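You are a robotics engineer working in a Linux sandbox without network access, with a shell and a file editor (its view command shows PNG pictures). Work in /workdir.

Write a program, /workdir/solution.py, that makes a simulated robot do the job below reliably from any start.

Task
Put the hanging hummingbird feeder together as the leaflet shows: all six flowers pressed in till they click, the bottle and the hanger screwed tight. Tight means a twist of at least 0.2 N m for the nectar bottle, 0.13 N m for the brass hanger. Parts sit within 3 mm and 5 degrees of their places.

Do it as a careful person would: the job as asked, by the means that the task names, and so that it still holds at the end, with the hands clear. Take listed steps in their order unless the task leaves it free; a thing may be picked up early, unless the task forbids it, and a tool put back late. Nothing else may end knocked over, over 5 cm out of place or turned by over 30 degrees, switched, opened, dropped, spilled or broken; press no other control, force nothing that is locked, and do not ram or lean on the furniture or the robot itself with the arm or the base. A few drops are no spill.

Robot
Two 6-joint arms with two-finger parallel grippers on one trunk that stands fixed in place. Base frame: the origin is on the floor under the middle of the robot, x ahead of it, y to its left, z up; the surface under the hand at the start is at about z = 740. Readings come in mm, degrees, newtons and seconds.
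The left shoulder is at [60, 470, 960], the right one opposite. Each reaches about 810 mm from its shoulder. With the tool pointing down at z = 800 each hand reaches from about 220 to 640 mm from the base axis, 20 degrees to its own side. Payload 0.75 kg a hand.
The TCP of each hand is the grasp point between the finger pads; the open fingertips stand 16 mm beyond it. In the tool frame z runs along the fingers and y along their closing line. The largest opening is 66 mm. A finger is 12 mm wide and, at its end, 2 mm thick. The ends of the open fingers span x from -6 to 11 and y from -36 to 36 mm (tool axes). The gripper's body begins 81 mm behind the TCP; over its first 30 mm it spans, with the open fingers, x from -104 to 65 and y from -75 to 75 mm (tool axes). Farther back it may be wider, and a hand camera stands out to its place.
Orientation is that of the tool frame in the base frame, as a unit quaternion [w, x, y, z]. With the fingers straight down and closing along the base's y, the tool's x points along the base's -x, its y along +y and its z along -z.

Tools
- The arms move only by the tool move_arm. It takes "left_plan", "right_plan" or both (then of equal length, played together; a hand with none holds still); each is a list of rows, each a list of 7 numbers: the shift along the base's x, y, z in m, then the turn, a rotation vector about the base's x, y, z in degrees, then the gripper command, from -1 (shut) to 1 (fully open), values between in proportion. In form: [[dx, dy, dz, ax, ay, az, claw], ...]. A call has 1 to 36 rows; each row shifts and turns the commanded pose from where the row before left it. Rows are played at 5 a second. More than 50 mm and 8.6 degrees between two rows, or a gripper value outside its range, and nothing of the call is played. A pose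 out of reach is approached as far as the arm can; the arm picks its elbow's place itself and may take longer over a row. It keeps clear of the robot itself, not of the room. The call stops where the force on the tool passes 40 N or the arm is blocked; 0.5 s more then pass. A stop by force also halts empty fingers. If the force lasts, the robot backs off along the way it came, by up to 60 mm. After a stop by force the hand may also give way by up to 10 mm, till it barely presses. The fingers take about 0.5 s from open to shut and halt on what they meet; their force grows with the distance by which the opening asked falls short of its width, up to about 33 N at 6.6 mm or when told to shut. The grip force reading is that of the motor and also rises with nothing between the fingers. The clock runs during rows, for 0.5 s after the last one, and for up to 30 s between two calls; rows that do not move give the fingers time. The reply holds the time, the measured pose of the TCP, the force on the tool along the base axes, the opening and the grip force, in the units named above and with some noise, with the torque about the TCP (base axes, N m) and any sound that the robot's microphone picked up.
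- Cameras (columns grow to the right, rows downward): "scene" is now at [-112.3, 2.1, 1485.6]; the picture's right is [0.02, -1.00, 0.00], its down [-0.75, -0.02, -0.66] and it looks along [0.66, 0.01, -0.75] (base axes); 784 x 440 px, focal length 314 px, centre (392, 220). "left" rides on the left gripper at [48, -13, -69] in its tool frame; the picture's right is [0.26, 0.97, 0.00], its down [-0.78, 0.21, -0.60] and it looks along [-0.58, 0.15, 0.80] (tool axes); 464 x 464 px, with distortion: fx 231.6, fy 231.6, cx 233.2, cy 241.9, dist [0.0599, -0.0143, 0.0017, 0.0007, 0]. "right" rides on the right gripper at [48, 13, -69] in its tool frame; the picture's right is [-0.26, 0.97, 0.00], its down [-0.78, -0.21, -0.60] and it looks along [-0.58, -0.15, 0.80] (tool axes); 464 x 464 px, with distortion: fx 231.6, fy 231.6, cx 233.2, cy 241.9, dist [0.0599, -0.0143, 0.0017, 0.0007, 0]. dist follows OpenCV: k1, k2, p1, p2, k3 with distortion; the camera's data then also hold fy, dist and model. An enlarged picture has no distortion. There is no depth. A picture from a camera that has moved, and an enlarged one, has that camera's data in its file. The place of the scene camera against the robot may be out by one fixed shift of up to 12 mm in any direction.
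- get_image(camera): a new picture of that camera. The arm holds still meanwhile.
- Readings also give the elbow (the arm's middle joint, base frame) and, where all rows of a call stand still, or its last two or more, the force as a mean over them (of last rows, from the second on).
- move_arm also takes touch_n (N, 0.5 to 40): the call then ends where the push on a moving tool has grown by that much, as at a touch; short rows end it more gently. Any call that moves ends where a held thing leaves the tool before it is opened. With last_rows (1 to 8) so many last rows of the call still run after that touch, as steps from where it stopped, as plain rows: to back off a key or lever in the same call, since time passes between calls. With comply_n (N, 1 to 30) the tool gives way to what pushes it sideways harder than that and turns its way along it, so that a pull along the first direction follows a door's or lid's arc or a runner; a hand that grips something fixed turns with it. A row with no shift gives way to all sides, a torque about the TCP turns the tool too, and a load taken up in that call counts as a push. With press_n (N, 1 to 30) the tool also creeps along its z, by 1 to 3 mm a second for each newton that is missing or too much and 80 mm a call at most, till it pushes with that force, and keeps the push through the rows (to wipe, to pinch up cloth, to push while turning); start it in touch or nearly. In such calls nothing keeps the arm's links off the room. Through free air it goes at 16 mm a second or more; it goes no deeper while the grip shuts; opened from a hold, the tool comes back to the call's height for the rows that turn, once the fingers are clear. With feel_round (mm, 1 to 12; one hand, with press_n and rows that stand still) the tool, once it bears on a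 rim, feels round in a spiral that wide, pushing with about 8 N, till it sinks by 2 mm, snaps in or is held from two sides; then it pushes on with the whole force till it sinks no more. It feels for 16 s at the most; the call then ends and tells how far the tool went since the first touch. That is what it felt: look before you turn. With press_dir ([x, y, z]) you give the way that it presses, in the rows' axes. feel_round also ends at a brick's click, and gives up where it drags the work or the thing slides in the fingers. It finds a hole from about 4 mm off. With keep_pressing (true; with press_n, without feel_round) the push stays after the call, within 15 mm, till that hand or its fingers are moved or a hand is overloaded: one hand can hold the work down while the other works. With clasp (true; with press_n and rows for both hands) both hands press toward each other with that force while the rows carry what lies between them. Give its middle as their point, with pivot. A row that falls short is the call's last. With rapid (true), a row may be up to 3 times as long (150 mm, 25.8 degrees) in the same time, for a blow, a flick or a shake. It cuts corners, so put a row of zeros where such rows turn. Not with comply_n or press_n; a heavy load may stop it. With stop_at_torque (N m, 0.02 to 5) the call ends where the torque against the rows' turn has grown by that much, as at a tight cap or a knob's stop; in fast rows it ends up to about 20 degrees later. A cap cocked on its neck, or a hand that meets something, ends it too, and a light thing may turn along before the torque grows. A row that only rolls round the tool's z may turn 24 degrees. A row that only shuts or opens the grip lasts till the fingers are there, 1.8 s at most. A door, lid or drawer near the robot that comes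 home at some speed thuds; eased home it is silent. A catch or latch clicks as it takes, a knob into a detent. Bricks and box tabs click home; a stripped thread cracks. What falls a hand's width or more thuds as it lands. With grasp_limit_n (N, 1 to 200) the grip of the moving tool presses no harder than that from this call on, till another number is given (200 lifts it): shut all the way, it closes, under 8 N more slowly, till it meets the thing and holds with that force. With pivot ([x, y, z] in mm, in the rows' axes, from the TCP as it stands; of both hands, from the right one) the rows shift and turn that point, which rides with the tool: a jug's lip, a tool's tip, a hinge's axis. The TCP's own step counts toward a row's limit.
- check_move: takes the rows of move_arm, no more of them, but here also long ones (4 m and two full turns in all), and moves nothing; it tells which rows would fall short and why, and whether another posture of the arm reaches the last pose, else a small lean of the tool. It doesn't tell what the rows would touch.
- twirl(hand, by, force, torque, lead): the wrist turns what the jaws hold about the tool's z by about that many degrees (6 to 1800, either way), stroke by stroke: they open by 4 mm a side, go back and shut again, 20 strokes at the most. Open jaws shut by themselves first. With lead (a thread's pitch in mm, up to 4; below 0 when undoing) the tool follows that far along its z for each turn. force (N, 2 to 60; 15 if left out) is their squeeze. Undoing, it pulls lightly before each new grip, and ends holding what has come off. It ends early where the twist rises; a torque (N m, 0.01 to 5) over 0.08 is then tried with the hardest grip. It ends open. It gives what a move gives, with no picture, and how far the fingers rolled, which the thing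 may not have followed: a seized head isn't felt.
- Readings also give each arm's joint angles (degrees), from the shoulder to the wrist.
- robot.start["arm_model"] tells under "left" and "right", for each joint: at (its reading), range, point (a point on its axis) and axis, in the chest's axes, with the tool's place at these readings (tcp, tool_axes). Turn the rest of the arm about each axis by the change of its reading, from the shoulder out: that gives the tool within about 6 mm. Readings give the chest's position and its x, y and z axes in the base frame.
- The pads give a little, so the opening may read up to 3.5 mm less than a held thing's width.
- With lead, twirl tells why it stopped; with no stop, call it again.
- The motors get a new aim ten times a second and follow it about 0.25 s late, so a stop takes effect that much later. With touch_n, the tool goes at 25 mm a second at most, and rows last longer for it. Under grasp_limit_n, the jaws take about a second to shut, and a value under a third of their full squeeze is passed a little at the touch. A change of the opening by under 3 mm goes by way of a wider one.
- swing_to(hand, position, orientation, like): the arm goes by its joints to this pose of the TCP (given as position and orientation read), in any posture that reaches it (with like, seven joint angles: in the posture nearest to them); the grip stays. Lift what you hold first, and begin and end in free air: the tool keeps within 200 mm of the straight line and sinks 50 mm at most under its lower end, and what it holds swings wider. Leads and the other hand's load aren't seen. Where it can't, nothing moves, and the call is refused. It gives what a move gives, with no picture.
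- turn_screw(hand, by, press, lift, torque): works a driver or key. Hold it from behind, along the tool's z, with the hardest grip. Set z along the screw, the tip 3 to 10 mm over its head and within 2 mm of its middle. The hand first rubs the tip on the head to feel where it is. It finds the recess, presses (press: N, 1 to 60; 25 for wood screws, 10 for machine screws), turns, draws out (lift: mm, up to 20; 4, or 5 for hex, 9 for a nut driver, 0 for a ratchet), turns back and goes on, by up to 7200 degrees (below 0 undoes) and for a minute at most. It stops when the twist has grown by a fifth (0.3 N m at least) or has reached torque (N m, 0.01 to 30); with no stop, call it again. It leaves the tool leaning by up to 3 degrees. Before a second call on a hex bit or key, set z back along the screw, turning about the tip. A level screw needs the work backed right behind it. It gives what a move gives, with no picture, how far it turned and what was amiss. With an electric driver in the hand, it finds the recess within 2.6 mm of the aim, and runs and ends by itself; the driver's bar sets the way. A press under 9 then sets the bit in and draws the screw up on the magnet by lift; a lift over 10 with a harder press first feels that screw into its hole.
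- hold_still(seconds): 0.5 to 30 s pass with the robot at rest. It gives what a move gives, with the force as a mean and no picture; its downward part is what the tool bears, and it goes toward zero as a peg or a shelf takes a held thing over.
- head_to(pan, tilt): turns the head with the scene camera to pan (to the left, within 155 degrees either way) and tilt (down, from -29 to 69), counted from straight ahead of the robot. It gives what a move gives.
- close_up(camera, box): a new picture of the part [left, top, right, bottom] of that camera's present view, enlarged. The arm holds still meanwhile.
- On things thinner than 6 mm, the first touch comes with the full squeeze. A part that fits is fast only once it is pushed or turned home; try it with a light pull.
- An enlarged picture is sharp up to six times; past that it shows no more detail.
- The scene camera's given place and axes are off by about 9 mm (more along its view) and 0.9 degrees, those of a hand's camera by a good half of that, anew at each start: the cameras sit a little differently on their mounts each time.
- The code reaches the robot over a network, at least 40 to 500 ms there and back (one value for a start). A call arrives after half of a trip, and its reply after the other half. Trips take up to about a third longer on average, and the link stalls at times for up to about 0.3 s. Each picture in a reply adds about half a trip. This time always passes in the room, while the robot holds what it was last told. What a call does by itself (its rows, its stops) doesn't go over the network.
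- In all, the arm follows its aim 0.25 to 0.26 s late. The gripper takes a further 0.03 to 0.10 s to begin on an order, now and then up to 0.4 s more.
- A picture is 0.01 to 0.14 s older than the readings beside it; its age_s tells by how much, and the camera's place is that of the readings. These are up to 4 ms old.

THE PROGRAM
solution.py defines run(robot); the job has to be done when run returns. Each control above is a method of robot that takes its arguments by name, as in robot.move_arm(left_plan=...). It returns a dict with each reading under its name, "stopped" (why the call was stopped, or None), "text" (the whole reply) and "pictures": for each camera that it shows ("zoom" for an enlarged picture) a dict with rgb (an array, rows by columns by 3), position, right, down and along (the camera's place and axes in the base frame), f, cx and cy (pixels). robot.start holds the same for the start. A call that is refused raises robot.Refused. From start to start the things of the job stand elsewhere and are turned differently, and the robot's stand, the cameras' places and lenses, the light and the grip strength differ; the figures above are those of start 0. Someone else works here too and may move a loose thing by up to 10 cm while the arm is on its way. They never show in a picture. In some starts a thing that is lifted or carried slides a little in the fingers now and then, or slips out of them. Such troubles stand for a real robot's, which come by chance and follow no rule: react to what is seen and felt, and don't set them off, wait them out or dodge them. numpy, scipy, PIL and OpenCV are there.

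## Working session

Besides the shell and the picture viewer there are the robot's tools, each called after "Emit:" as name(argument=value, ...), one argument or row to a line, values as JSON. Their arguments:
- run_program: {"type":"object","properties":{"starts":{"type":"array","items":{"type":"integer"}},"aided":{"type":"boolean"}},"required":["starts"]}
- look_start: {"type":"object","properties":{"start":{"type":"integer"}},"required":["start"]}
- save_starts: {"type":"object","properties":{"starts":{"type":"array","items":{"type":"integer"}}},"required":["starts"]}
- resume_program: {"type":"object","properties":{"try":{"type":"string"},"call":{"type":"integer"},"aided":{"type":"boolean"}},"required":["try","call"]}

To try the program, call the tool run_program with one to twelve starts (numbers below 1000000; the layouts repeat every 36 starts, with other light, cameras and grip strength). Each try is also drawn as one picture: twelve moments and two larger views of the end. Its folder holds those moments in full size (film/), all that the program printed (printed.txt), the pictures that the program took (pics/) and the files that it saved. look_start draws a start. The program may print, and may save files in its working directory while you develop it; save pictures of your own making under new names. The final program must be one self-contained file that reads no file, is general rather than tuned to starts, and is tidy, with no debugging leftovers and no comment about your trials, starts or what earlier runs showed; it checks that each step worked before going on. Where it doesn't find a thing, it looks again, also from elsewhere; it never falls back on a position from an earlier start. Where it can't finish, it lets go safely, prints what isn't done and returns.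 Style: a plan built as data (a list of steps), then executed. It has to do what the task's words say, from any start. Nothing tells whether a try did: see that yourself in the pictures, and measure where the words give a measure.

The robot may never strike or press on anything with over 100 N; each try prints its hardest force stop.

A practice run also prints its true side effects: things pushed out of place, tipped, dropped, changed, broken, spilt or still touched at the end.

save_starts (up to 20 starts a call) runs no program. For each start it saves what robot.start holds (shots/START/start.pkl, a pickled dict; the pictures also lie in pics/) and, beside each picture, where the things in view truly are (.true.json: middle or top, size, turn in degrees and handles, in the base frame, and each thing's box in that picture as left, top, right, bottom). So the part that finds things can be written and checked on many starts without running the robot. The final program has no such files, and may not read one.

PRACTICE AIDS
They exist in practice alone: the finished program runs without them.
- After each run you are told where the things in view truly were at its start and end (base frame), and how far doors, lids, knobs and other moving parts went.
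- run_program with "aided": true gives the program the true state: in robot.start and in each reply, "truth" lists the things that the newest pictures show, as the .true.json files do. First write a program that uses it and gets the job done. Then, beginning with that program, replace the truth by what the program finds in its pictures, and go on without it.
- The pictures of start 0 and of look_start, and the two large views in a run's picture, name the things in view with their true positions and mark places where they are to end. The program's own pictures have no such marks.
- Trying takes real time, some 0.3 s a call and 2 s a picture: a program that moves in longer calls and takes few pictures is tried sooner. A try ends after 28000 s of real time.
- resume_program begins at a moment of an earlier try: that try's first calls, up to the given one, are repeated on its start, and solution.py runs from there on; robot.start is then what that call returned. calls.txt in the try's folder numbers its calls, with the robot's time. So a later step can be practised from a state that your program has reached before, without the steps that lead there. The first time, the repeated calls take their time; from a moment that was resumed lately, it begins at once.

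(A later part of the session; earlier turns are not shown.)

```bash
cd /workdir && ls && wc -l src/*.py exp/*.py && cat src/a_geom.py src/b_shape.py
```

```text
an1.py
an2.py
an3.py
an4.py
an5.py
dev.py
dv.py
ed.py
exp
f1.py
f2.py
f3.py
f4.py
f5.py
fitshape.py
mk.py
montage.py
pics
runs
shots
show.sh
solution.py
src
start0
t1.py
t2.py
t3.py
t4.py
t5.py
t6.py
tmp
  140 src/a_geom.py
  104 src/b_shape.py
   59 src/c_parts.py
  234 src/d_view.py
  104 src/e_belief.py
  130 src/f_arm.py
  299 src/g_world.py
  225 src/h_plan.py
  153 src/i_skills.py
   66 exp/base.py
   29 exp/e1.py
   27 exp/e2.py
   17 exp/e3.py
   38 exp/e4.py
    7 exp/rec.py
   82 exp/trace.py
   32 exp/x1.py
   17 exp/x2.py
   16 exp/x3.py
   18 exp/x4.py
   26 exp/x5.py
   13 exp/x6.py
   26 exp/x7.py
 1862 total
"""Assembles the hummingbird feeder in the order of its leaflet.

Lengths are in mm and angles in degrees. A pose is a 4 x 4 matrix; a part's own
frame has its origin in the middle of its underside and z along its axis.
"""
import functools
import itertools
from typing import NamedTuple

import cv2
import numpy as np
from scipy import ndimage
from scipy.spatial.transform import Rotation

HANDS = ("left", "right")
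UP = np.array([0.0, 0.0, 1.0])
norm = np.linalg.norm
inv = np.linalg.inv


# ------------------------------------------------------------------ geometry

def turn(vector):
    return Rotation.from_rotvec(np.asarray(vector, float), degrees=True).as_matrix()


def turn_vector(matrix):
    return Rotation.from_matrix(matrix).as_rotvec(degrees=True)


def about_z(angle):
    c, s = np.cos(np.radians(angle)), np.sin(np.radians(angle))
    return np.array([[c, -s, 0], [s, c, 0], [0, 0, 1.0]])


def about_y(angle):
    c, s = np.cos(np.radians(angle)), np.sin(np.radians(angle))
    return np.array([[c, 0, s], [0, 1.0, 0], [-s, 0, c]])


def pose(position=(0, 0, 0), axes=np.eye(3)):
    result = np.eye(4)
    result[:3, :3], result[:3, 3] = axes, position
    return result


def apply(frame, points):
    return np.asarray(points, float) @ frame[:3, :3].T + frame[:3, 3]


def shifted(frame, offset):
    return pose(frame[:3, 3] + offset, frame[:3, :3])


def nudged(frame, change, about=np.zeros(3)):
    """A frame shifted and turned a little in its own axes, round one of its points."""
    return frame @ pose(about + change[:3], turn(change[3:])) @ pose(-about)


def difference(frame, other, about=np.zeros(3)):
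    """The change that nudges frame into other."""
    step = inv(frame) @ other
    return np.r_[apply(step, about) - about, turn_vector(step[:3, :3])]


def blend(frame, other, share):
    return nudged(frame, share * difference(frame, other))


def grid(*axes):
    return np.stack(np.meshgrid(*axes, indexing="ij"), -1)


def unit(vector):
    return vector / np.maximum(norm(vector, axis=-1, keepdims=True), 1e-9)


def heading(vector):
    return float(np.degrees(np.arctan2(vector[1], vector[0])))


def angle_between(a, b):
    return float(np.degrees(np.arctan2(norm(np.cross(a, b)), np.dot(a, b))))


def swing(a, b):
    """The smallest rotation that takes direction a to direction b."""
    return turn(unit(np.cross(a, b)) * angle_between(a, b))


def tilt_of(frame):
    return angle_between(frame[:3, 2], UP)


def wrap(angle, period=360.0):
    return (angle + period / 2) % period - period / 2


def pointing_down(yaw, tilt=0.0):
    """Tool axes with the camera looking toward yaw and the fingers tilted that way."""
    return about_z(yaw) @ about_y(180.0 - tilt)


class Kinematics:
    """Closed-form model of one arm; all six angles count right-handed."""

    LIMITS = np.array([[-170, 170], [-95, 66], [24, 168], [-170, 170], [12, 122], [-171, 171]])

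    def __init__(self, model, chest):
        points = np.array(model["point"], float)
        self.shoulder = points[1] + chest
        upper = points[3] - points[1]
        self.upper = norm(upper)
        self.fore = norm(points[5] - points[3])
        self.hand = norm(np.array(model["tcp"]) - points[5])
        self.kink = angle_between(upper, UP) - model["at"][1]

    def tool(self, q):
        waist = about_z(q[0])
        elbow = self.shoulder + waist @ about_y(q[1] + self.kink)[:, 2] * self.upper
        forearm = waist @ about_y(q[1] + q[2])
        axes = forearm @ about_z(q[3]) @ about_y(q[4]) @ about_z(q[5])
        return pose(elbow + forearm[:, 2] * self.fore + axes[:, 2] * self.hand, axes)

    def joints(self, tool):
        wrist = tool[:3, 3] - tool[:3, 2] * self.hand - self.shoulder
        cosine = (wrist @ wrist - self.upper ** 2 - self.fore ** 2) / (2 * self.upper * self.fore)
        bend = np.arccos(np.clip(cosine, -1, 1))
        lean = np.arctan2(norm(wrist[:2]), wrist[2]) - np.arctan2(
            self.fore * np.sin(bend), self.upper + self.fore * cosine)
        bend, lean, waist = np.degrees(bend), np.degrees(lean), heading(wrist)
        m = (about_z(waist) @ about_y(lean + bend)).T @ tool[:3, :3]
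        return np.array([waist, lean - self.kink, bend + self.kink, heading(m[:, 2]),
                         np.degrees(np.arccos(np.clip(m[2, 2], -1, 1))),
                         heading([-m[2, 0], m[2, 1]])])

    def slack(self, q):
        """Degrees left to the nearest joint limit; below zero the pose is out of reach."""
        return float(np.min([q - self.LIMITS[:, 0], self.LIMITS[:, 1] - q]))


# -------------------------------------------------------------------- shapes

NOTHING, RED, YELLOW, GREEN, WHITE, DARK = range(6)


class Shape:
    """A part as a set of turned bodies: (colour, profile of (radius, height), own pose).

    A dark body is the mouth of a hole: it shows from above even if it lies a little sunk.
    """

    def __init__(self, *bodies):
        self.bodies = [(colour, np.array(profile, float), where[0] if where else np.eye(4))
                       for colour, profile, *where in bodies]
        circle = np.array([about_z(a)[:, 0] for a in range(0, 360, 15)])
        self.hull = np.concatenate([apply(where, circle * r + UP * z)
                                    for _, profile, where in self.bodies for r, z in profile])
        self.hull = np.unique(self.hull.round(3), axis=0)
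        self.balls = [(apply(where, UP * profile[:, 1].mean()),
                       norm(profile - (0, profile[:, 1].mean()), axis=1).max() + 0.1)
                      for _, profile, where in self.bodies]
        self.height = self.hull[:, 2].max()
        self.radius = norm(self.hull[:, :2], axis=1).max()
        self.middle = UP * self.height / 2
        self.extent = norm(self.hull - self.middle, axis=1).max()
        self.colours = {colour for colour, _, _ in self.bodies}

    def cast(self, eye, rays):
        """Colour and distance of what each ray from the eye meets first."""
        colours, depths = np.full(len(rays), NOTHING), np.full(len(rays), np.inf)
        for (colour, profile, where), (middle, size) in zip(self.bodies, self.balls):
            near = np.flatnonzero((middle - eye) @ (middle - eye) - (rays @ (middle - eye)) ** 2 < size ** 2)
            if len(near) == 0:
                continue
            o, d = (eye - where[:3, 3]) @ where[:3, :3], rays[near] @ where[:3, :3]
            start, span = profile[:-1], np.diff(profile, axis=0)
            nr, nz = unit(span)[:, 1], -unit(span)[:, 0]
            u, v = nr * start[:, 0] + nz * (start[:, 1] - o[2]), nz * d[:, 2:]
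            a, b, c = (d[:, :2] ** 2).sum(1)[:, None], (d[:, :2] @ o[:2])[:, None], o[:2] @ o[:2]
            root = nr ** 4 * (b * b - a * c) + nr ** 2 * (2 * b * u * v + a * u * u + c * v * v)
            with np.errstate(invalid="ignore", divide="ignore"):
                for sign in (-1, 1):
                    t = (sign * np.sqrt(root) - nr ** 2 * b - u * v) / (nr ** 2 * a - v * v)
                    dr = np.sqrt(a * t * t + 2 * b * t + c) - start[:, 0]
                    dz = o[2] + t * d[:, 2:] - start[:, 1]
                    along = (dr * span[:, 0] + dz * span[:, 1]) / (span ** 2).sum(1)
                    hit = (t > 0) & (abs(along - 0.5) <= 0.5) & (abs(nr * dr + nz * dz) < 0.01)
                    t = np.where(hit, t, np.inf).min(1)
                    first = t < depths[near]
                    if colour == DARK:
                        first = (t < depths[near] + 9) & (d[:, 2] < -0.4)
                    colours[near[first]], depths[near[first]] = colour, t[first]
        return colours, depths

    def contour(self, eye, spacing):
        """Points and tangents on all rims and grazed flanks, hidden ones included."""
        points, tangents = [], []
        for _, profile, where in self.bodies:
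            o, spots, ways = apply(inv(where), eye), [], []
            for r, z in dict.fromkeys((r, z) for r, z in profile.round(6).tolist() if r > 0):
                a = np.linspace(0, 2 * np.pi, int(np.clip(6.3 * r / spacing, 16, 120)), False)
                spots.append(np.c_[r * np.cos(a), r * np.sin(a), 0 * a + z])
                ways.append(np.c_[-np.sin(a), np.cos(a), 0 * a])
            for (r, z), (dr, dz) in zip(profile.tolist(), np.diff(profile, axis=0).tolist()):
                lever, reach = dz * r - dr * (z - o[2]), dz * np.hypot(o[0], o[1])
                count = int(min(np.hypot(dr, dz) / spacing + 0.5, 30))
                if abs(lever) >= abs(reach) or count == 0:
                    continue
                share = (np.arange(count)[:, None] + 0.5) / count
                for side in (-1, 1):
                    out = about_z(heading(o) + side * np.degrees(np.arccos(lever / reach)))[:, 0]
                    spots.append(out * (r + share * dr) + UP * (z + share * dz))
                    ways.append(np.tile(unit(out * dr + UP * dz), (count, 1)))
            points.append(apply(where, np.concatenate(spots)))
            tangents.append(np.concatenate(ways) @ where[:3, :3].T)
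        return np.concatenate(points), np.concatenate(tangents)

    def distance(self, points):
        """From each point to the surface; below zero inside."""
        least = np.full(len(points), np.inf)
        for _, profile, where in self.bodies:
            local = apply(inv(where), points)
            offset = np.c_[norm(local[:, :2], axis=1), local[:, 2]][:, None] - profile[:-1]
            span = np.diff(profile, axis=0)
            along = np.clip((offset * span).sum(2) / (span ** 2).sum(1), 0, 1)
            gap = norm(offset - along[..., None] * span, axis=2).min(1)
            level = offset[..., 1] / np.where(span[:, 1] == 0, 1e-9, span[:, 1])
            crossed = (level >= 0) & (level < 1) & (level * span[:, 0] > offset[..., 0])
            least = np.minimum(least, np.where(crossed.sum(1) % 2, -gap, gap))
        return least


def rod(radius, bottom, top):
    return [(0, bottom), (radius, bottom), (radius, top), (0, top)]


def tube(inner, outer, bottom, top):
    return [(inner, bottom), (outer, bottom), (outer, top), (inner, top), (inner, bottom)]


def around(count, radius, height=0.0):
    return [pose((0, 0, height), about_z(360 * k / count)) @ pose((0, radius, 0)) for k in range(count)]
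```

```bash
cd /workdir && cat src/c_parts.py src/d_view.py
```

```text
class Kind(NamedTuple):
    """What is known of a sort of part before it is seen."""
    shape: Shape
    colour: int          # by which it is looked for
    period: float        # turn after which it looks the same; 0 for any
    rests: tuple         # tilts of its axis at which it can lie
    grip: tuple          # where the fingers pinch it: (radius, height)
    width: float         # across that place
    bite: float          # how far the fingertips reach past that place
    sag: float = 0.0     # how much lower it is pinched from the side
    rights: float = 0.0  # the lean from which it falls back on its foot
    count: int = 1


PORTS = around(6, 43.7, 5.0)
EYELET = [(10.9 + 2.2 * np.cos(a), 2.2 * np.sin(a)) for a in np.linspace(0, 2 * np.pi, 9)]
PETAL = [(0, 10.4), (6.4, 10.4), (6.5, 16.7), (5.5, 18), (0, 18)]
SPOKES = [spoke @ pose(axes=turn((-90, 0, 0))) for spoke in around(6, 0.0, 4.3)]
KINDS = {
    "ring": Kind(
        Shape((RED, tube(83, 91.9, 0, 8.9)), (RED, tube(63, 66.9, 0, 8.9)),
              *[(RED, rod(2.5, 67, 83), spoke) for spoke in SPOKES]),
        RED, 60, (0,), (87.5, 4.5), 9, 3.5),
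    "cover": Kind(
        Shape((RED, [(17.4, 0), (63, 0), (63, 5), (22.8, 5), (22.8, 18.4), (17.4, 18.4), (17.4, 0)]),
              *[(DARK, [(0, 0.05), (4.2, 0.05)], port) for port in PORTS]),
        RED, 60, (0,), (0, 12.5), 45.6, 4.5),
    "basin": Kind(
        Shape((WHITE, [(0, 0), (67, 0), (67, 11.8), (62.3, 11.8), (60.1, 31.8), (56.5, 31.8),
                       (56.5, 10), (0, 10)]),
              (RED, tube(12.5, 16.4, 10, 48))),
        RED, 0, (0,), (0, 39), 32.8, 8),
    "bottle": Kind(
        Shape((WHITE, rod(11.9, 0, 12.7)), (RED, rod(21.2, 12.7, 15.8)),
              (WHITE, [(0, 15.8), (20.2, 15.8), (25.8, 25), (29, 34), (29, 111.8), (0, 111.8)]),
              (RED, rod(3.7, 125.9, 152)), (YELLOW, rod(3.7, 152, 162)),
              (RED, [(0, 111.8), (29, 111.8), (29, 122.9), (26.5, 125.9), (0, 125.9)])),
        RED, 0, (0, 90), (0, 110), 58, 10, sag=22),
    "moat": Kind(
        Shape((GREEN, [(4.5, 0), (26, 0), (26, 22.2), (24, 22.2), (24, 3.2), (8, 3.2), (8, 26),
                       (4.5, 26), (4.5, 0)])),
        GREEN, 0, (0, 90, 180), (0, 13), 52, 7, rights=24),
    "flower": Kind(
        Shape((YELLOW, [(0, 0), (2.7, 0), (3.6, 1.5), (3.6, 10.4), (0, 10.4)]),
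              *[(YELLOW, PETAL, petal) for petal in around(5, 5.2)], (DARK, [(0, 13.6), (2, 13.6)])),
        YELLOW, 72, (0, 47, 90, 180), (0, 14.5), 22.4, 2.8, count=6),
    "hanger": Kind(
        Shape((YELLOW, [(0, 0), (13, 0), (13, 14.7), (12, 16.7), (0, 16.7)]),
              (YELLOW, EYELET, pose((0, 0, 28.4), turn((90, 0, 0))))),
        YELLOW, 180, (0, 111), (0, 9), 26, 5, rights=24),
}

TABLE = 740.0
WORKSPACE = np.array([[205.0, -430.0], [745.0, 790.0]])
FINGER_EDGE = np.array([[-16.5, 3.9, -24], [-2.2, 0, 16], [7.6, 0, 16], [7.6, 2.3, 16], [13.8, 14.9, -14]])
FINGERTIP = np.array([2.0, 0.0, 16.0])
WIDE_OPEN = 66.0


# -------------------------------------------------------------------- vision

WOOD = np.array([190.0, 160.0, 115.0])


def likeness(rgb, colour):
    """How much white-balanced pixels look like a colour: above 0 they do, 1 is certain."""
    r, g, b = np.moveaxis(rgb, -1, 0)
    top = np.maximum(np.maximum(r, g), b) + 12
    if colour == RED:
        return ((r - 2 * g + b) / top - 0.10) / 0.17
    if colour == YELLOW:
        return ((np.minimum(r, g * 1.15) - b) / top - 0.47) / 0.12
    if colour == GREEN:
        return ((g - np.maximum(r, b)) / top - 0.05) / 0.15
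    if colour == WHITE:
        return np.minimum((b / top - 0.72) / 0.12, (top - 100) / 30)
    return (100 - top) / 25


class Fit(NamedTuple):
    """A part's pose in a camera's frame, with how well the picture bears it out."""
    frame: np.ndarray
    information: np.ndarray = np.zeros((6, 6))
    pull: np.ndarray = np.zeros(6)
    support: float = 0.0
    seen: int = 0


class View:
    """One picture with its lens; points are in the camera's own frame."""

    def __init__(self, picture, camera, gains=1.0):
        self.camera = camera
        self.rgb = picture["rgb"].astype(np.float32) * np.float32(gains)
        self.size = np.array(self.rgb.shape[1::-1])
        self.focal = np.array([picture["f"], picture.get("fy", picture["f"])])
        self.centre = np.array([picture["cx"], picture["cy"]]) - 0.5
        self.lens = np.array(picture.get("dist", np.zeros(5)), float)
        axes = np.stack([picture["right"], picture["down"], picture["along"]], 1)
        self.reported = pose(picture["position"], Rotation.from_matrix(axes).as_matrix())
        self.blocked = np.zeros(self.rgb.shape[:2], np.uint8)

    def project(self, points):
        flat = points[..., :2] / np.maximum(points[..., 2:], 1.0)
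        x, y = flat[..., 0], flat[..., 1]
        k1, k2, p1, p2, _ = self.lens
        r2 = np.minimum(x * x + y * y, 3.0)
        bend = np.stack([2 * p1 * x * y + p2 * (r2 + 2 * x * x),
                         p1 * (r2 + 2 * y * y) + 2 * p2 * x * y], -1)
        return (flat * (1 + k1 * r2 + k2 * r2 * r2)[..., None] + bend) * self.focal + self.centre

    def rays(self, pixels):
        flat = (np.asarray(pixels, float).reshape(-1, 1, 2) - self.centre) / self.focal
        flat = cv2.undistortPoints(flat, np.eye(3), self.lens)[:, 0]
        return unit(np.c_[flat, np.ones(len(flat))])

    def sample(self, pixels):
        pixels = pixels.astype(np.float32)
        return cv2.remap(self.rgb, pixels[..., 0], pixels[..., 1], cv2.INTER_LINEAR,
                         borderMode=cv2.BORDER_REPLICATE)

    def shows(self, pixels, margin=3):
        inside = ((pixels > margin) & (pixels < self.size - 1 - margin)).all(-1)
        index = np.clip(np.nan_to_num(pixels), 0, self.size - 1).astype(int)
        return inside & (self.blocked[index[..., 1], index[..., 0]] == 0)

    def scale(self, point):
        """Pixels to the mm at a point."""
        return self.focal[0] / max(point[2], 20.0)

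    def normals(self, frame, points, tangents):
        step = self.project(apply(frame, points + 0.05 * tangents)) - self.project(apply(frame, points))
        return unit(step) @ [[0, 1], [-1, 0]]

    def cast(self, things, pixels):
        """Colour, distance and index of the first of these (shape, frame) pairs at each pixel."""
        rays = self.rays(pixels)
        colours, owners = np.full(len(rays), NOTHING), np.full(len(rays), -1)
        depths = np.full(len(rays), np.inf)
        for index, (shape, frame) in enumerate(things):
            near = np.flatnonzero(norm(np.cross(rays, apply(frame, shape.middle)), axis=1) < shape.extent + 1)
            if len(near):
                colour, depth = shape.cast(inv(frame)[:3, 3], rays[near] @ frame[:3, :3])
                first = depth < depths[near]
                colours[near[first]], depths[near[first]], owners[near[first]] = colour[first], depth[first], index
        return colours, depths, owners

    def outline(self, shape, frame, others=()):
        """Points of the part where one colour borders on another, with their normals."""
        eye = inv(frame)[:3, 3]
        spacing = min(5.0 / self.scale(apply(frame, shape.middle)), shape.radius / 5)
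        points, tangents = shape.contour(eye, spacing)
        pixels, normals = self.project(apply(frame, points)), self.normals(frame, points, tangents)
        keep = self.shows(pixels) & (apply(frame, points)[:, 2] > 20)
        points, pixels, normals = points[keep], pixels[keep], normals[keep]
        if len(points) == 0:
            return points, normals, np.zeros((0, 2), int)
        probes = pixels + np.array([-0.1, 0.1, -1.5, 1.5])[:, None, None] * normals
        colours, depths, owners = (a.reshape(4, -1) for a in self.cast([(shape, frame), *others], probes))
        keep = (colours[0] != colours[1]) & (colours[:2] == colours[2:]).all(0) & (owners[:2] == 0).any(0)
        keep &= norm(points - eye, axis=1) < depths[:2].min(0) + 4
        return points[keep], normals[keep], colours[:2, keep].T

    def edges(self, pixels, normals, sides, span):
        """Offsets along the normals to the nearest strong edge between the expected colours."""
        step = max(0.5, span / 14)
        gap = int(round(max(1.0, self.focal[0] / 500, step) / step))
        count = int(span / step) + 2 * gap
        offsets = np.arange(-count, count + 1) * step
        strips = self.sample(pixels[:, None] + offsets[None, :, None] * normals[:, None])
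        smooth = ndimage.gaussian_filter1d(strips, gap * 0.6, axis=1, mode="nearest")
        strength = norm(smooth[:, 3 * gap:-gap] - smooth[:, gap:-3 * gap], axis=2)
        before, after = smooth[:, :-4 * gap], smooth[:, 4 * gap:]
        offsets = offsets[2 * gap:-2 * gap]
        contrast = np.zeros_like(strength)
        for side, (own, other) in enumerate(((before, after), (after, before))):
            for colour in set(sides[:, side]) - {NOTHING}:
                rows = sides[:, side] == colour
                if colour == DARK:
                    change = 2 * np.log((other[rows].max(2) + 5) / (own[rows].max(2) + 5))
                else:
                    inside = likeness(own[rows], colour)
                    change = np.minimum(inside - likeness(other[rows], colour), 2 * inside + 2)
                contrast[rows] = np.maximum(contrast[rows], np.clip(change - 0.25, 0, 1))
        peaks = np.zeros_like(strength, bool)
        peaks[:, 1:-1] = (strength[:, 1:-1] >= strength[:, :-2]) & (strength[:, 1:-1] > strength[:, 2:])
        merit = peaks * contrast * np.sqrt(strength) * (1 - 0.5 * (offsets / span) ** 2)
        best = np.clip(merit.argmax(1), 1, len(offsets) - 2)
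        rows = np.arange(len(pixels))
        low, mid, high = (strength[rows, best + k] for k in (-1, 0, 1))
        fine = np.clip(0.5 * (high - low) / np.maximum(2 * mid - low - high, 1e-6), -0.5, 0.5)
        return offsets[best] + fine * step, merit[rows, best] > 0.5

    def align(self, outline, placed, doubt, reach, close):
        """Pull an outline onto the picture's edges, which lie within reach (pixels).

        placed(change) is the pose for six small changes, whose prior covariance is doubt.
        """
        prior, change = inv(doubt), np.zeros(6)
        blur = max(1.0, self.focal[0] / 700)
        spans = np.geomspace(max(reach, 3 * blur), 2.5 * blur, 4)
        for span in [*spans, spans[-1]]:
            points, normals, sides = outline(placed(change))
            if len(points) < 8:
                return Fit(placed(np.zeros(6)))
            pixels = self.project(apply(placed(change), points))
            offsets, found = self.edges(pixels, normals, sides, span)
            slopes = np.stack([((self.project(apply(placed(change + 0.01 * e), points)) - pixels)
                                * normals).sum(1) / 0.01 for e in np.eye(6)], 1)
            noise, step = max(span / 4, 0.6 * blur), np.zeros(6)
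            for _ in range(5):
                weights = found / (1 + ((slopes @ step - offsets) / noise) ** 2) ** 2 / noise ** 2
                weights *= min(1.0, 60 / len(points))
                information = (slopes.T * weights) @ slopes
                step = np.linalg.solve(information + prior, (slopes.T * weights) @ offsets - prior @ change)
            change = change + step
        agree = found & (abs(slopes @ step - offsets) < max(1.2 * blur, close))
        return Fit(placed(change), information, prior @ change, float(agree.mean()), int(agree.sum()))

    def refine(self, shape, frame, doubt, reach=3.0, others=()):
        """Fit a part whose edges lie within reach (mm) of where frame puts them."""
        scale = self.scale(apply(frame, shape.middle))
        return self.align(lambda at: self.outline(shape, at, others),
                          lambda change: nudged(frame, change, shape.middle), doubt, reach * scale, 0.35 * scale)

    def match(self, shape, frame, reach, others=()):
        """Slide a part's colours over the picture by up to reach (mm): the best pose and its score."""
        middle = apply(frame, shape.middle)
        corners = np.clip(self.project(apply(frame, shape.hull)), -20, self.size + 20)
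        cell = max(1.0, np.ptp(corners, axis=0).max() / (40 + shape.extent / 3))
        count = np.ceil(np.ptp(corners, axis=0) / cell).astype(int) + 9
        slide = int(min(reach * self.scale(middle) / cell, 120)) + 1
        pixels = grid(*(np.arange(-slide, n + slide) - 4 for n in count)) * cell + corners.min(0)
        drawn = self.cast([(shape, frame), *others], pixels[slide:-slide, slide:-slide])
        colours, _, owners = (a.reshape(count) for a in drawn)
        rgb, shown = self.sample(pixels), self.shows(pixels, 0).astype(np.float32)
        hits, weights = np.zeros((2, 2 * slide + 1, 2 * slide + 1))
        for colour in shape.colours:
            inside = (colours == colour) & (owners == 0)
            if inside.sum() > 3:
                band = ndimage.binary_dilation(inside, iterations=3) & (colours != colour)
                alike = 0.5 + likeness(rgb, colour)
                if colour == DARK:
                    alike = 3 - 3.5 * rgb.max(2) / (ndimage.grey_closing(rgb.max(2), size=11) + 1)
                    band[:] = False
                alike = np.clip(alike, 0, 1).astype(np.float32) * shown
                template = inside - band * (0.2 if colour == WHITE else 0.8)
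                area = cv2.matchTemplate(shown, inside.astype(np.float32), cv2.TM_CCORR)
                share = cv2.matchTemplate(alike, template.astype(np.float32), cv2.TM_CCORR)
                hits += share / np.maximum(area, 0.7 * inside.sum()) * inside.sum() ** 0.25
                weights += inside.sum() ** 0.25
        scores = hits / np.maximum(weights, 1e-9)
        best = np.array(np.unravel_index(scores.argmax(), scores.shape))
        ray = self.rays(self.project(middle) + (best - slide) * cell)[0]
        return shifted(frame, ray * middle[2] / ray[2] - middle), float(scores.max())

    def quality(self, shape, fit, others):
        """How well both the edges and the colours bear a fit out, up to 1."""
        return fit.support * self.match(shape, fit.frame, 0, others)[1] if fit.seen > 10 else 0.0

    def find_fingers(self, tool, opening):
        """Fit the fingertips; tool is about where the tool frame lies in the camera's."""
        points, tangents = [], []
        for side in (-1, 1):
            edge = (FINGER_EDGE + [0, opening / 2, 0]) * [1, side, 1]
            for first, count in ((0, 14), (1, 5), (3, 14)):
                points += list(np.linspace(edge[first], edge[first + 1], count + 2)[1:-1])
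                tangents += [unit(edge[first + 1] - edge[first]) * side] * count
        points, tangents = np.array(points), np.array(tangents)
        guesses = [shifted(tool, offset) for offset in grid(*[np.arange(-12, 13, 2.0)] * 3).reshape(-1, 3)]
        pixels = self.project(np.array([apply(guess, points) for guess in guesses]))
        across = 4 * self.normals(tool, points, tangents)
        lighter = np.log((self.sample(pixels - across).max(2) + 5) / (self.sample(pixels + across).max(2) + 5))
        guess = guesses[np.clip(lighter, -0.3, 0.5).sum(1).argmax()]
        sides = np.tile([NOTHING, DARK], (len(points), 1))
        return self.align(lambda at: (points, self.normals(at, points, tangents), sides),
                          lambda change: nudged(guess, change), np.diag([25, 25, 25, 1, 1, 1.0]), 8, 1)

    def block_fingers(self, tool, opening):
        """Mark what the fingers hide."""
        wedges = []
        for side in (-1, 1):
            edge = self.project(apply(tool, (FINGER_EDGE + [0, opening / 2, 0]) * [1, side, 1]))
            ends = [edge[a] + 900 * unit(edge[a] - edge[b]) for a, b in ((4, 3), (0, 1))]
            wedges.append(np.r_[edge, ends].round().astype(np.int32))
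        for wedge in wedges if opening > 15 else [cv2.convexHull(np.concatenate(wedges))]:
            cv2.fillPoly(self.blocked, [wedge], 1)
        grey = (self.rgb.max(2) < 105) & (np.ptp(self.rgb, axis=2) < 22)
        bulge = cv2.morphologyEx(grey.astype(np.uint8), cv2.MORPH_OPEN, np.ones((17, 17)))
        self.blocked |= bulge & cv2.dilate(self.blocked, np.ones((61, 61)))
        self.blocked = cv2.dilate(self.blocked, np.ones((7, 7)))
```

```bash
cd /workdir && cat src/e_belief.py src/f_arm.py
```

```text
# ---------------------------------------------------------------- estimation

def variance(shift, turning):
    """Covariance of three shifts and three turns; each is one deviation or three."""
    return np.diag(np.r_[np.broadcast_to(shift, 3), np.broadcast_to(turning, 3)] ** 2.0)


def swivel(doubt, lever):
    """A covariance about one point, carried over to a point that lies this far from it."""
    carry = np.eye(6)
    carry[:3, 3:] = np.radians(np.cross(np.eye(3), lever).T)
    return carry @ doubt @ carry.T


class Belief:
    """A Kalman filter over named blocks of six errors: of cameras, joints and parts."""

    def __init__(self):
        self.rows, self.mean, self.covariance = {}, np.zeros(0), np.zeros((0, 0))

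    def __getitem__(self, name):
        return self.mean[self.rows[name]]

    def fade(self, name, keep, fresh):
        """Keep a share of what is known of a block and add fresh doubt."""
        if name not in self.rows:
            self.rows[name] = np.arange(6) + len(self.mean)
            self.mean, self.covariance = np.pad(self.mean, (0, 6)), np.pad(self.covariance, (0, 6))
        rows = self.rows[name]
        self.mean[rows] *= keep
        self.covariance[rows] *= keep
        self.covariance[:, rows] *= keep
        self.covariance[np.ix_(rows, rows)] += fresh

    def slopes(self, names, function):
        value, slopes = function(), np.zeros((6, len(self.mean)))
        for row in np.concatenate([self.rows[name] for name in dict.fromkeys(names)]):
            self.mean[row] += 1e-3
            slopes[:, row] = (function() - value) / 1e-3
            self.mean[row] -= 1e-3
        return value, slopes

    def doubt(self, names, function):
        _, slopes = self.slopes(names, function)
        return slopes @ self.covariance @ slopes.T

    def learn(self, names, miss, noise, gate=40.0):
        """Take in that miss() should be zero, unless that is too much of a surprise."""
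        before = self.mean.copy()
        for _ in range(2):
            value, slopes = self.slopes(names, miss)
            value = value + slopes @ (before - self.mean)
            weight = inv(slopes @ self.covariance @ slopes.T + noise)
            gain = self.covariance @ slopes.T @ weight
            self.mean = before - gain @ value
        if value @ weight @ value > gate:
            self.mean = before
            return False
        rest = np.eye(len(before)) - gain @ slopes
        self.covariance = rest @ self.covariance @ rest.T + gain @ noise @ gain.T
        return True

    def learn_fit(self, names, predict, fit, about, blur):
        """Take in a fit of what predict() places in the camera's frame; blur is the model's error."""
        noise = inv(fit.information + 1e-4 * np.eye(6))
        return self.learn(names, lambda: difference(fit.frame, predict(), about) - noise @ fit.pull, noise + blur)


class Part:
    """A part at rest on the table, or riding on a carrier: an arm or another part."""

    def __init__(self, name, belief, frame, doubt):
        self.name, self.kind, self.shape = name, KINDS[name], KINDS[name].shape
        self.belief, self.fitted = belief, False
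        self.put(frame, doubt)

    def put(self, frame, doubt, carrier=None):
        """Start afresh from a pose; doubt is in the axes of the carrier, or else of the base."""
        self.carrier, self.anchored = carrier, inv(carrier.frame()) @ frame if carrier else frame
        self.belief.fade(self, 0.0, doubt)

    def loosen(self, doubt):
        """Allow for its having moved."""
        self.belief.fade(self, 1.0, doubt)

    def blocks(self):
        return [self] + (self.carrier.blocks() if self.carrier else [])

    def root(self):
        """What it stands or moves with."""
        return self.carrier.root() if isinstance(self.carrier, Part) else self.carrier or self

    def local(self):
        """Its pose in the carrier's frame."""
        middle = pose(apply(self.anchored, self.shape.middle))
        return nudged(middle, self.belief[self]) @ inv(middle) @ self.anchored

    def frame(self):
        return self.carrier.frame() @ self.local() if self.carrier else self.local()

    def middle(self):
        return apply(self.frame(), self.shape.middle)


# ---------------------------------------------------------------------- arms

class Arm:
    """One arm: its readings, its true pose by the belief, and moves that allow for its friction."""

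    FLEX = variance(0.9, 0.25)
    PLAY = np.array([0.13, 1.1, 0.4, 0.2, 0.25, 0.2])
    LEAST_MOVE = np.array([0.0, 0.5, 0.9, 0.7, 0.0, 0.7])

    def __init__(self, robot, hand, belief):
        self.robot, self.hand, self.belief = robot, hand, belief
        self.kinematics = Kinematics(robot.start["arm_model"][hand], np.array(robot.start["chest position"]))
        belief.fade((hand, "joints"), 0.0, variance((1.5, 2.0, 2.0), (2.0, 2.0, 3.0)))
        belief.fade((hand, "flex"), 0.0, self.FLEX)
        belief.fade((hand, "mount"), 0.0, variance(3.5, 0.4))
        self.lead, self.claw, self.q = np.zeros(6), WIDE_OPEN, None
        self.read(robot.start)
        self.mount = inv(self.kinematics.tool(self.q)) @ View(robot.start["pictures"][hand], hand).reported

    def read(self, reply):
        w, *xyz = reply[self.hand + "_orientation"]
        q = self.kinematics.joints(pose(reply[self.hand + "_position"], Rotation.from_quat([*xyz, w]).as_matrix()))
        if self.q is not None:
            keep = np.exp(-norm(q - self.q) / 60)
            self.belief.fade((self.hand, "flex"), keep, (1 - keep ** 2) * self.FLEX)
        self.q, self.reply = q, reply
        self.opening, self.force = reply[self.hand + "_opening"], np.array(reply[self.hand + "_force"])

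    def tool(self, q=None):
        """Where the tool truly is at these readings."""
        q = self.q if q is None else q
        return nudged(self.kinematics.tool(q + self.belief[self.hand, "joints"]), self.belief[self.hand, "flex"])

    def frame(self):
        return self.tool()

    def blocks(self):
        return [(self.hand, "joints"), (self.hand, "flex")]

    def joints(self, tool):
        """The readings at which the tool truly has this pose."""
        flex = nudged(np.eye(4), self.belief[self.hand, "flex"])
        return self.kinematics.joints(tool @ inv(flex)) - self.belief[self.hand, "joints"]

    def slack(self, tool):
        offsets = self.belief[self.hand, "joints"]
        q = self.kinematics.joints(tool)
        return min(self.kinematics.slack(q), self.kinematics.slack(q - offsets))

    def camera(self):
        """The hand camera in the tool frame."""
        return nudged(self.mount, self.belief[self.hand, "mount"])

    def line(self, start, end, step=20.0):
        """Joint readings along a straight line of the tool."""
        gap = difference(start, end)
        count = int(max(norm(gap[:3]) / step, norm(gap[3:]) / 5)) + 1
        path = [self.joints(blend(start, end, (k + 1) / count)) for k in range(count)]
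        return list(np.clip(path, *self.kinematics.LIMITS.T))

    def arc(self, start, end, step=35.0):
        """Joint readings along an eased straight line of the joints."""
        gap = difference(self.tool(start), self.tool(end))
        count = int(1.5 * max(norm(gap[:3]) / step, abs(end - start).max() / 9, norm(gap[3:]) / 7.5)) + 1
        return [start + (end - start) * (0.5 - 0.5 * np.cos(np.pi * (k + 1) / count)) for k in range(count)]

    def send(self, rows, **options):
        plan = [[*(row[:3] / 1000), *row[3:], 2 * self.claw / WIDE_OPEN - 1] for row in rows]
        self.read(self.robot.move_arm(**{self.hand + "_plan": np.array(plan).tolist()}, **options))
        return self.reply["stopped"]

    def follow(self, path, settle=0, **options):
        """Go through these joint readings; the command leads each joint by its play. Tells of a stop."""
        aims, last, lead = [self.q + self.lead], self.q, self.lead
        for q in path:
            moving = abs(q - last) > 0.02
            lead = np.where(moving, np.sign(q - last) * self.PLAY, lead)
            last = np.where(moving, q, last)
            aims.append(q + lead)
        rows = []
        for a, b in itertools.pairwise(self.kinematics.tool(aim) for aim in aims):
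            row = np.r_[b[:3, 3] - a[:3, 3], turn_vector(b[:3, :3] @ a[:3, :3].T)]
            count = int(max(norm(row[:3]) / 49, norm(row[3:]) / 8.5)) + 1
            rows += [row / count] * count
        rows += [np.zeros(6)] * settle
        for first in range(0, len(rows), 36):
            if self.send(rows[first:first + 36], **options):
                self.lead = np.zeros(6)
                return self.reply["stopped"]
        self.lead = lead
        return None

    def step_to(self, goal, point):
        """Readings that bring a point of the tool to its goal without tiny moves of joints that stick."""
        def miss(q):
            tool = self.tool(q)
            return np.r_[(apply(tool, point) - apply(goal, point)) * (1, 1, 0.5),
                         0.2 * turn_vector(tool[:3, :3] @ goal[:3, :3].T)]

        q, free = np.clip(self.joints(goal), *self.kinematics.LIMITS.T), np.ones(6, bool)
        slopes = np.stack([miss(q + 0.01 * e) - miss(q) for e in np.eye(6)], 1) / 0.01
        for joint in (5, 3, 2, 1):
            if abs(q - self.q)[joint] < self.LEAST_MOVE[joint]:
                q[joint], free[joint] = self.q[joint], False
                q[free] -= np.linalg.lstsq(slopes[:, free], miss(q), rcond=None)[0]
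        return q

    def reach(self, goal, point=FINGERTIP, tolerance=0.8, step=15.0, tries=4):
        """Go straight to a true pose and correct what the readings show to be missing."""
        for _ in range(tries):
            q = self.step_to(goal, point)
            if self.follow(self.line(self.tool(), self.tool(q), step), settle=2):
                break
            miss = apply(goal, point) - apply(self.tool(), point)
            if norm(miss[:2]) < tolerance and abs(miss[2]) < 4.5:
                break
        return self.reply["stopped"]

    def press(self, force, rows, **options):
        """Creep straight down till the tool pushes with this force."""
        lower = self.kinematics.tool(self.joints(shifted(self.tool(), -10 * UP)))
        way = unit(lower[:3, 3] - self.kinematics.tool(self.q)[:3, 3])
        self.lead = np.zeros(6)
        return self.send(np.zeros((rows, 6)), press_n=force, press_dir=way.tolist(), **options)

    def grip(self, opening, **options):
        self.claw = float(np.clip(opening, 0, WIDE_OPEN))
        self.send(np.zeros((2, 6)), **options)
```

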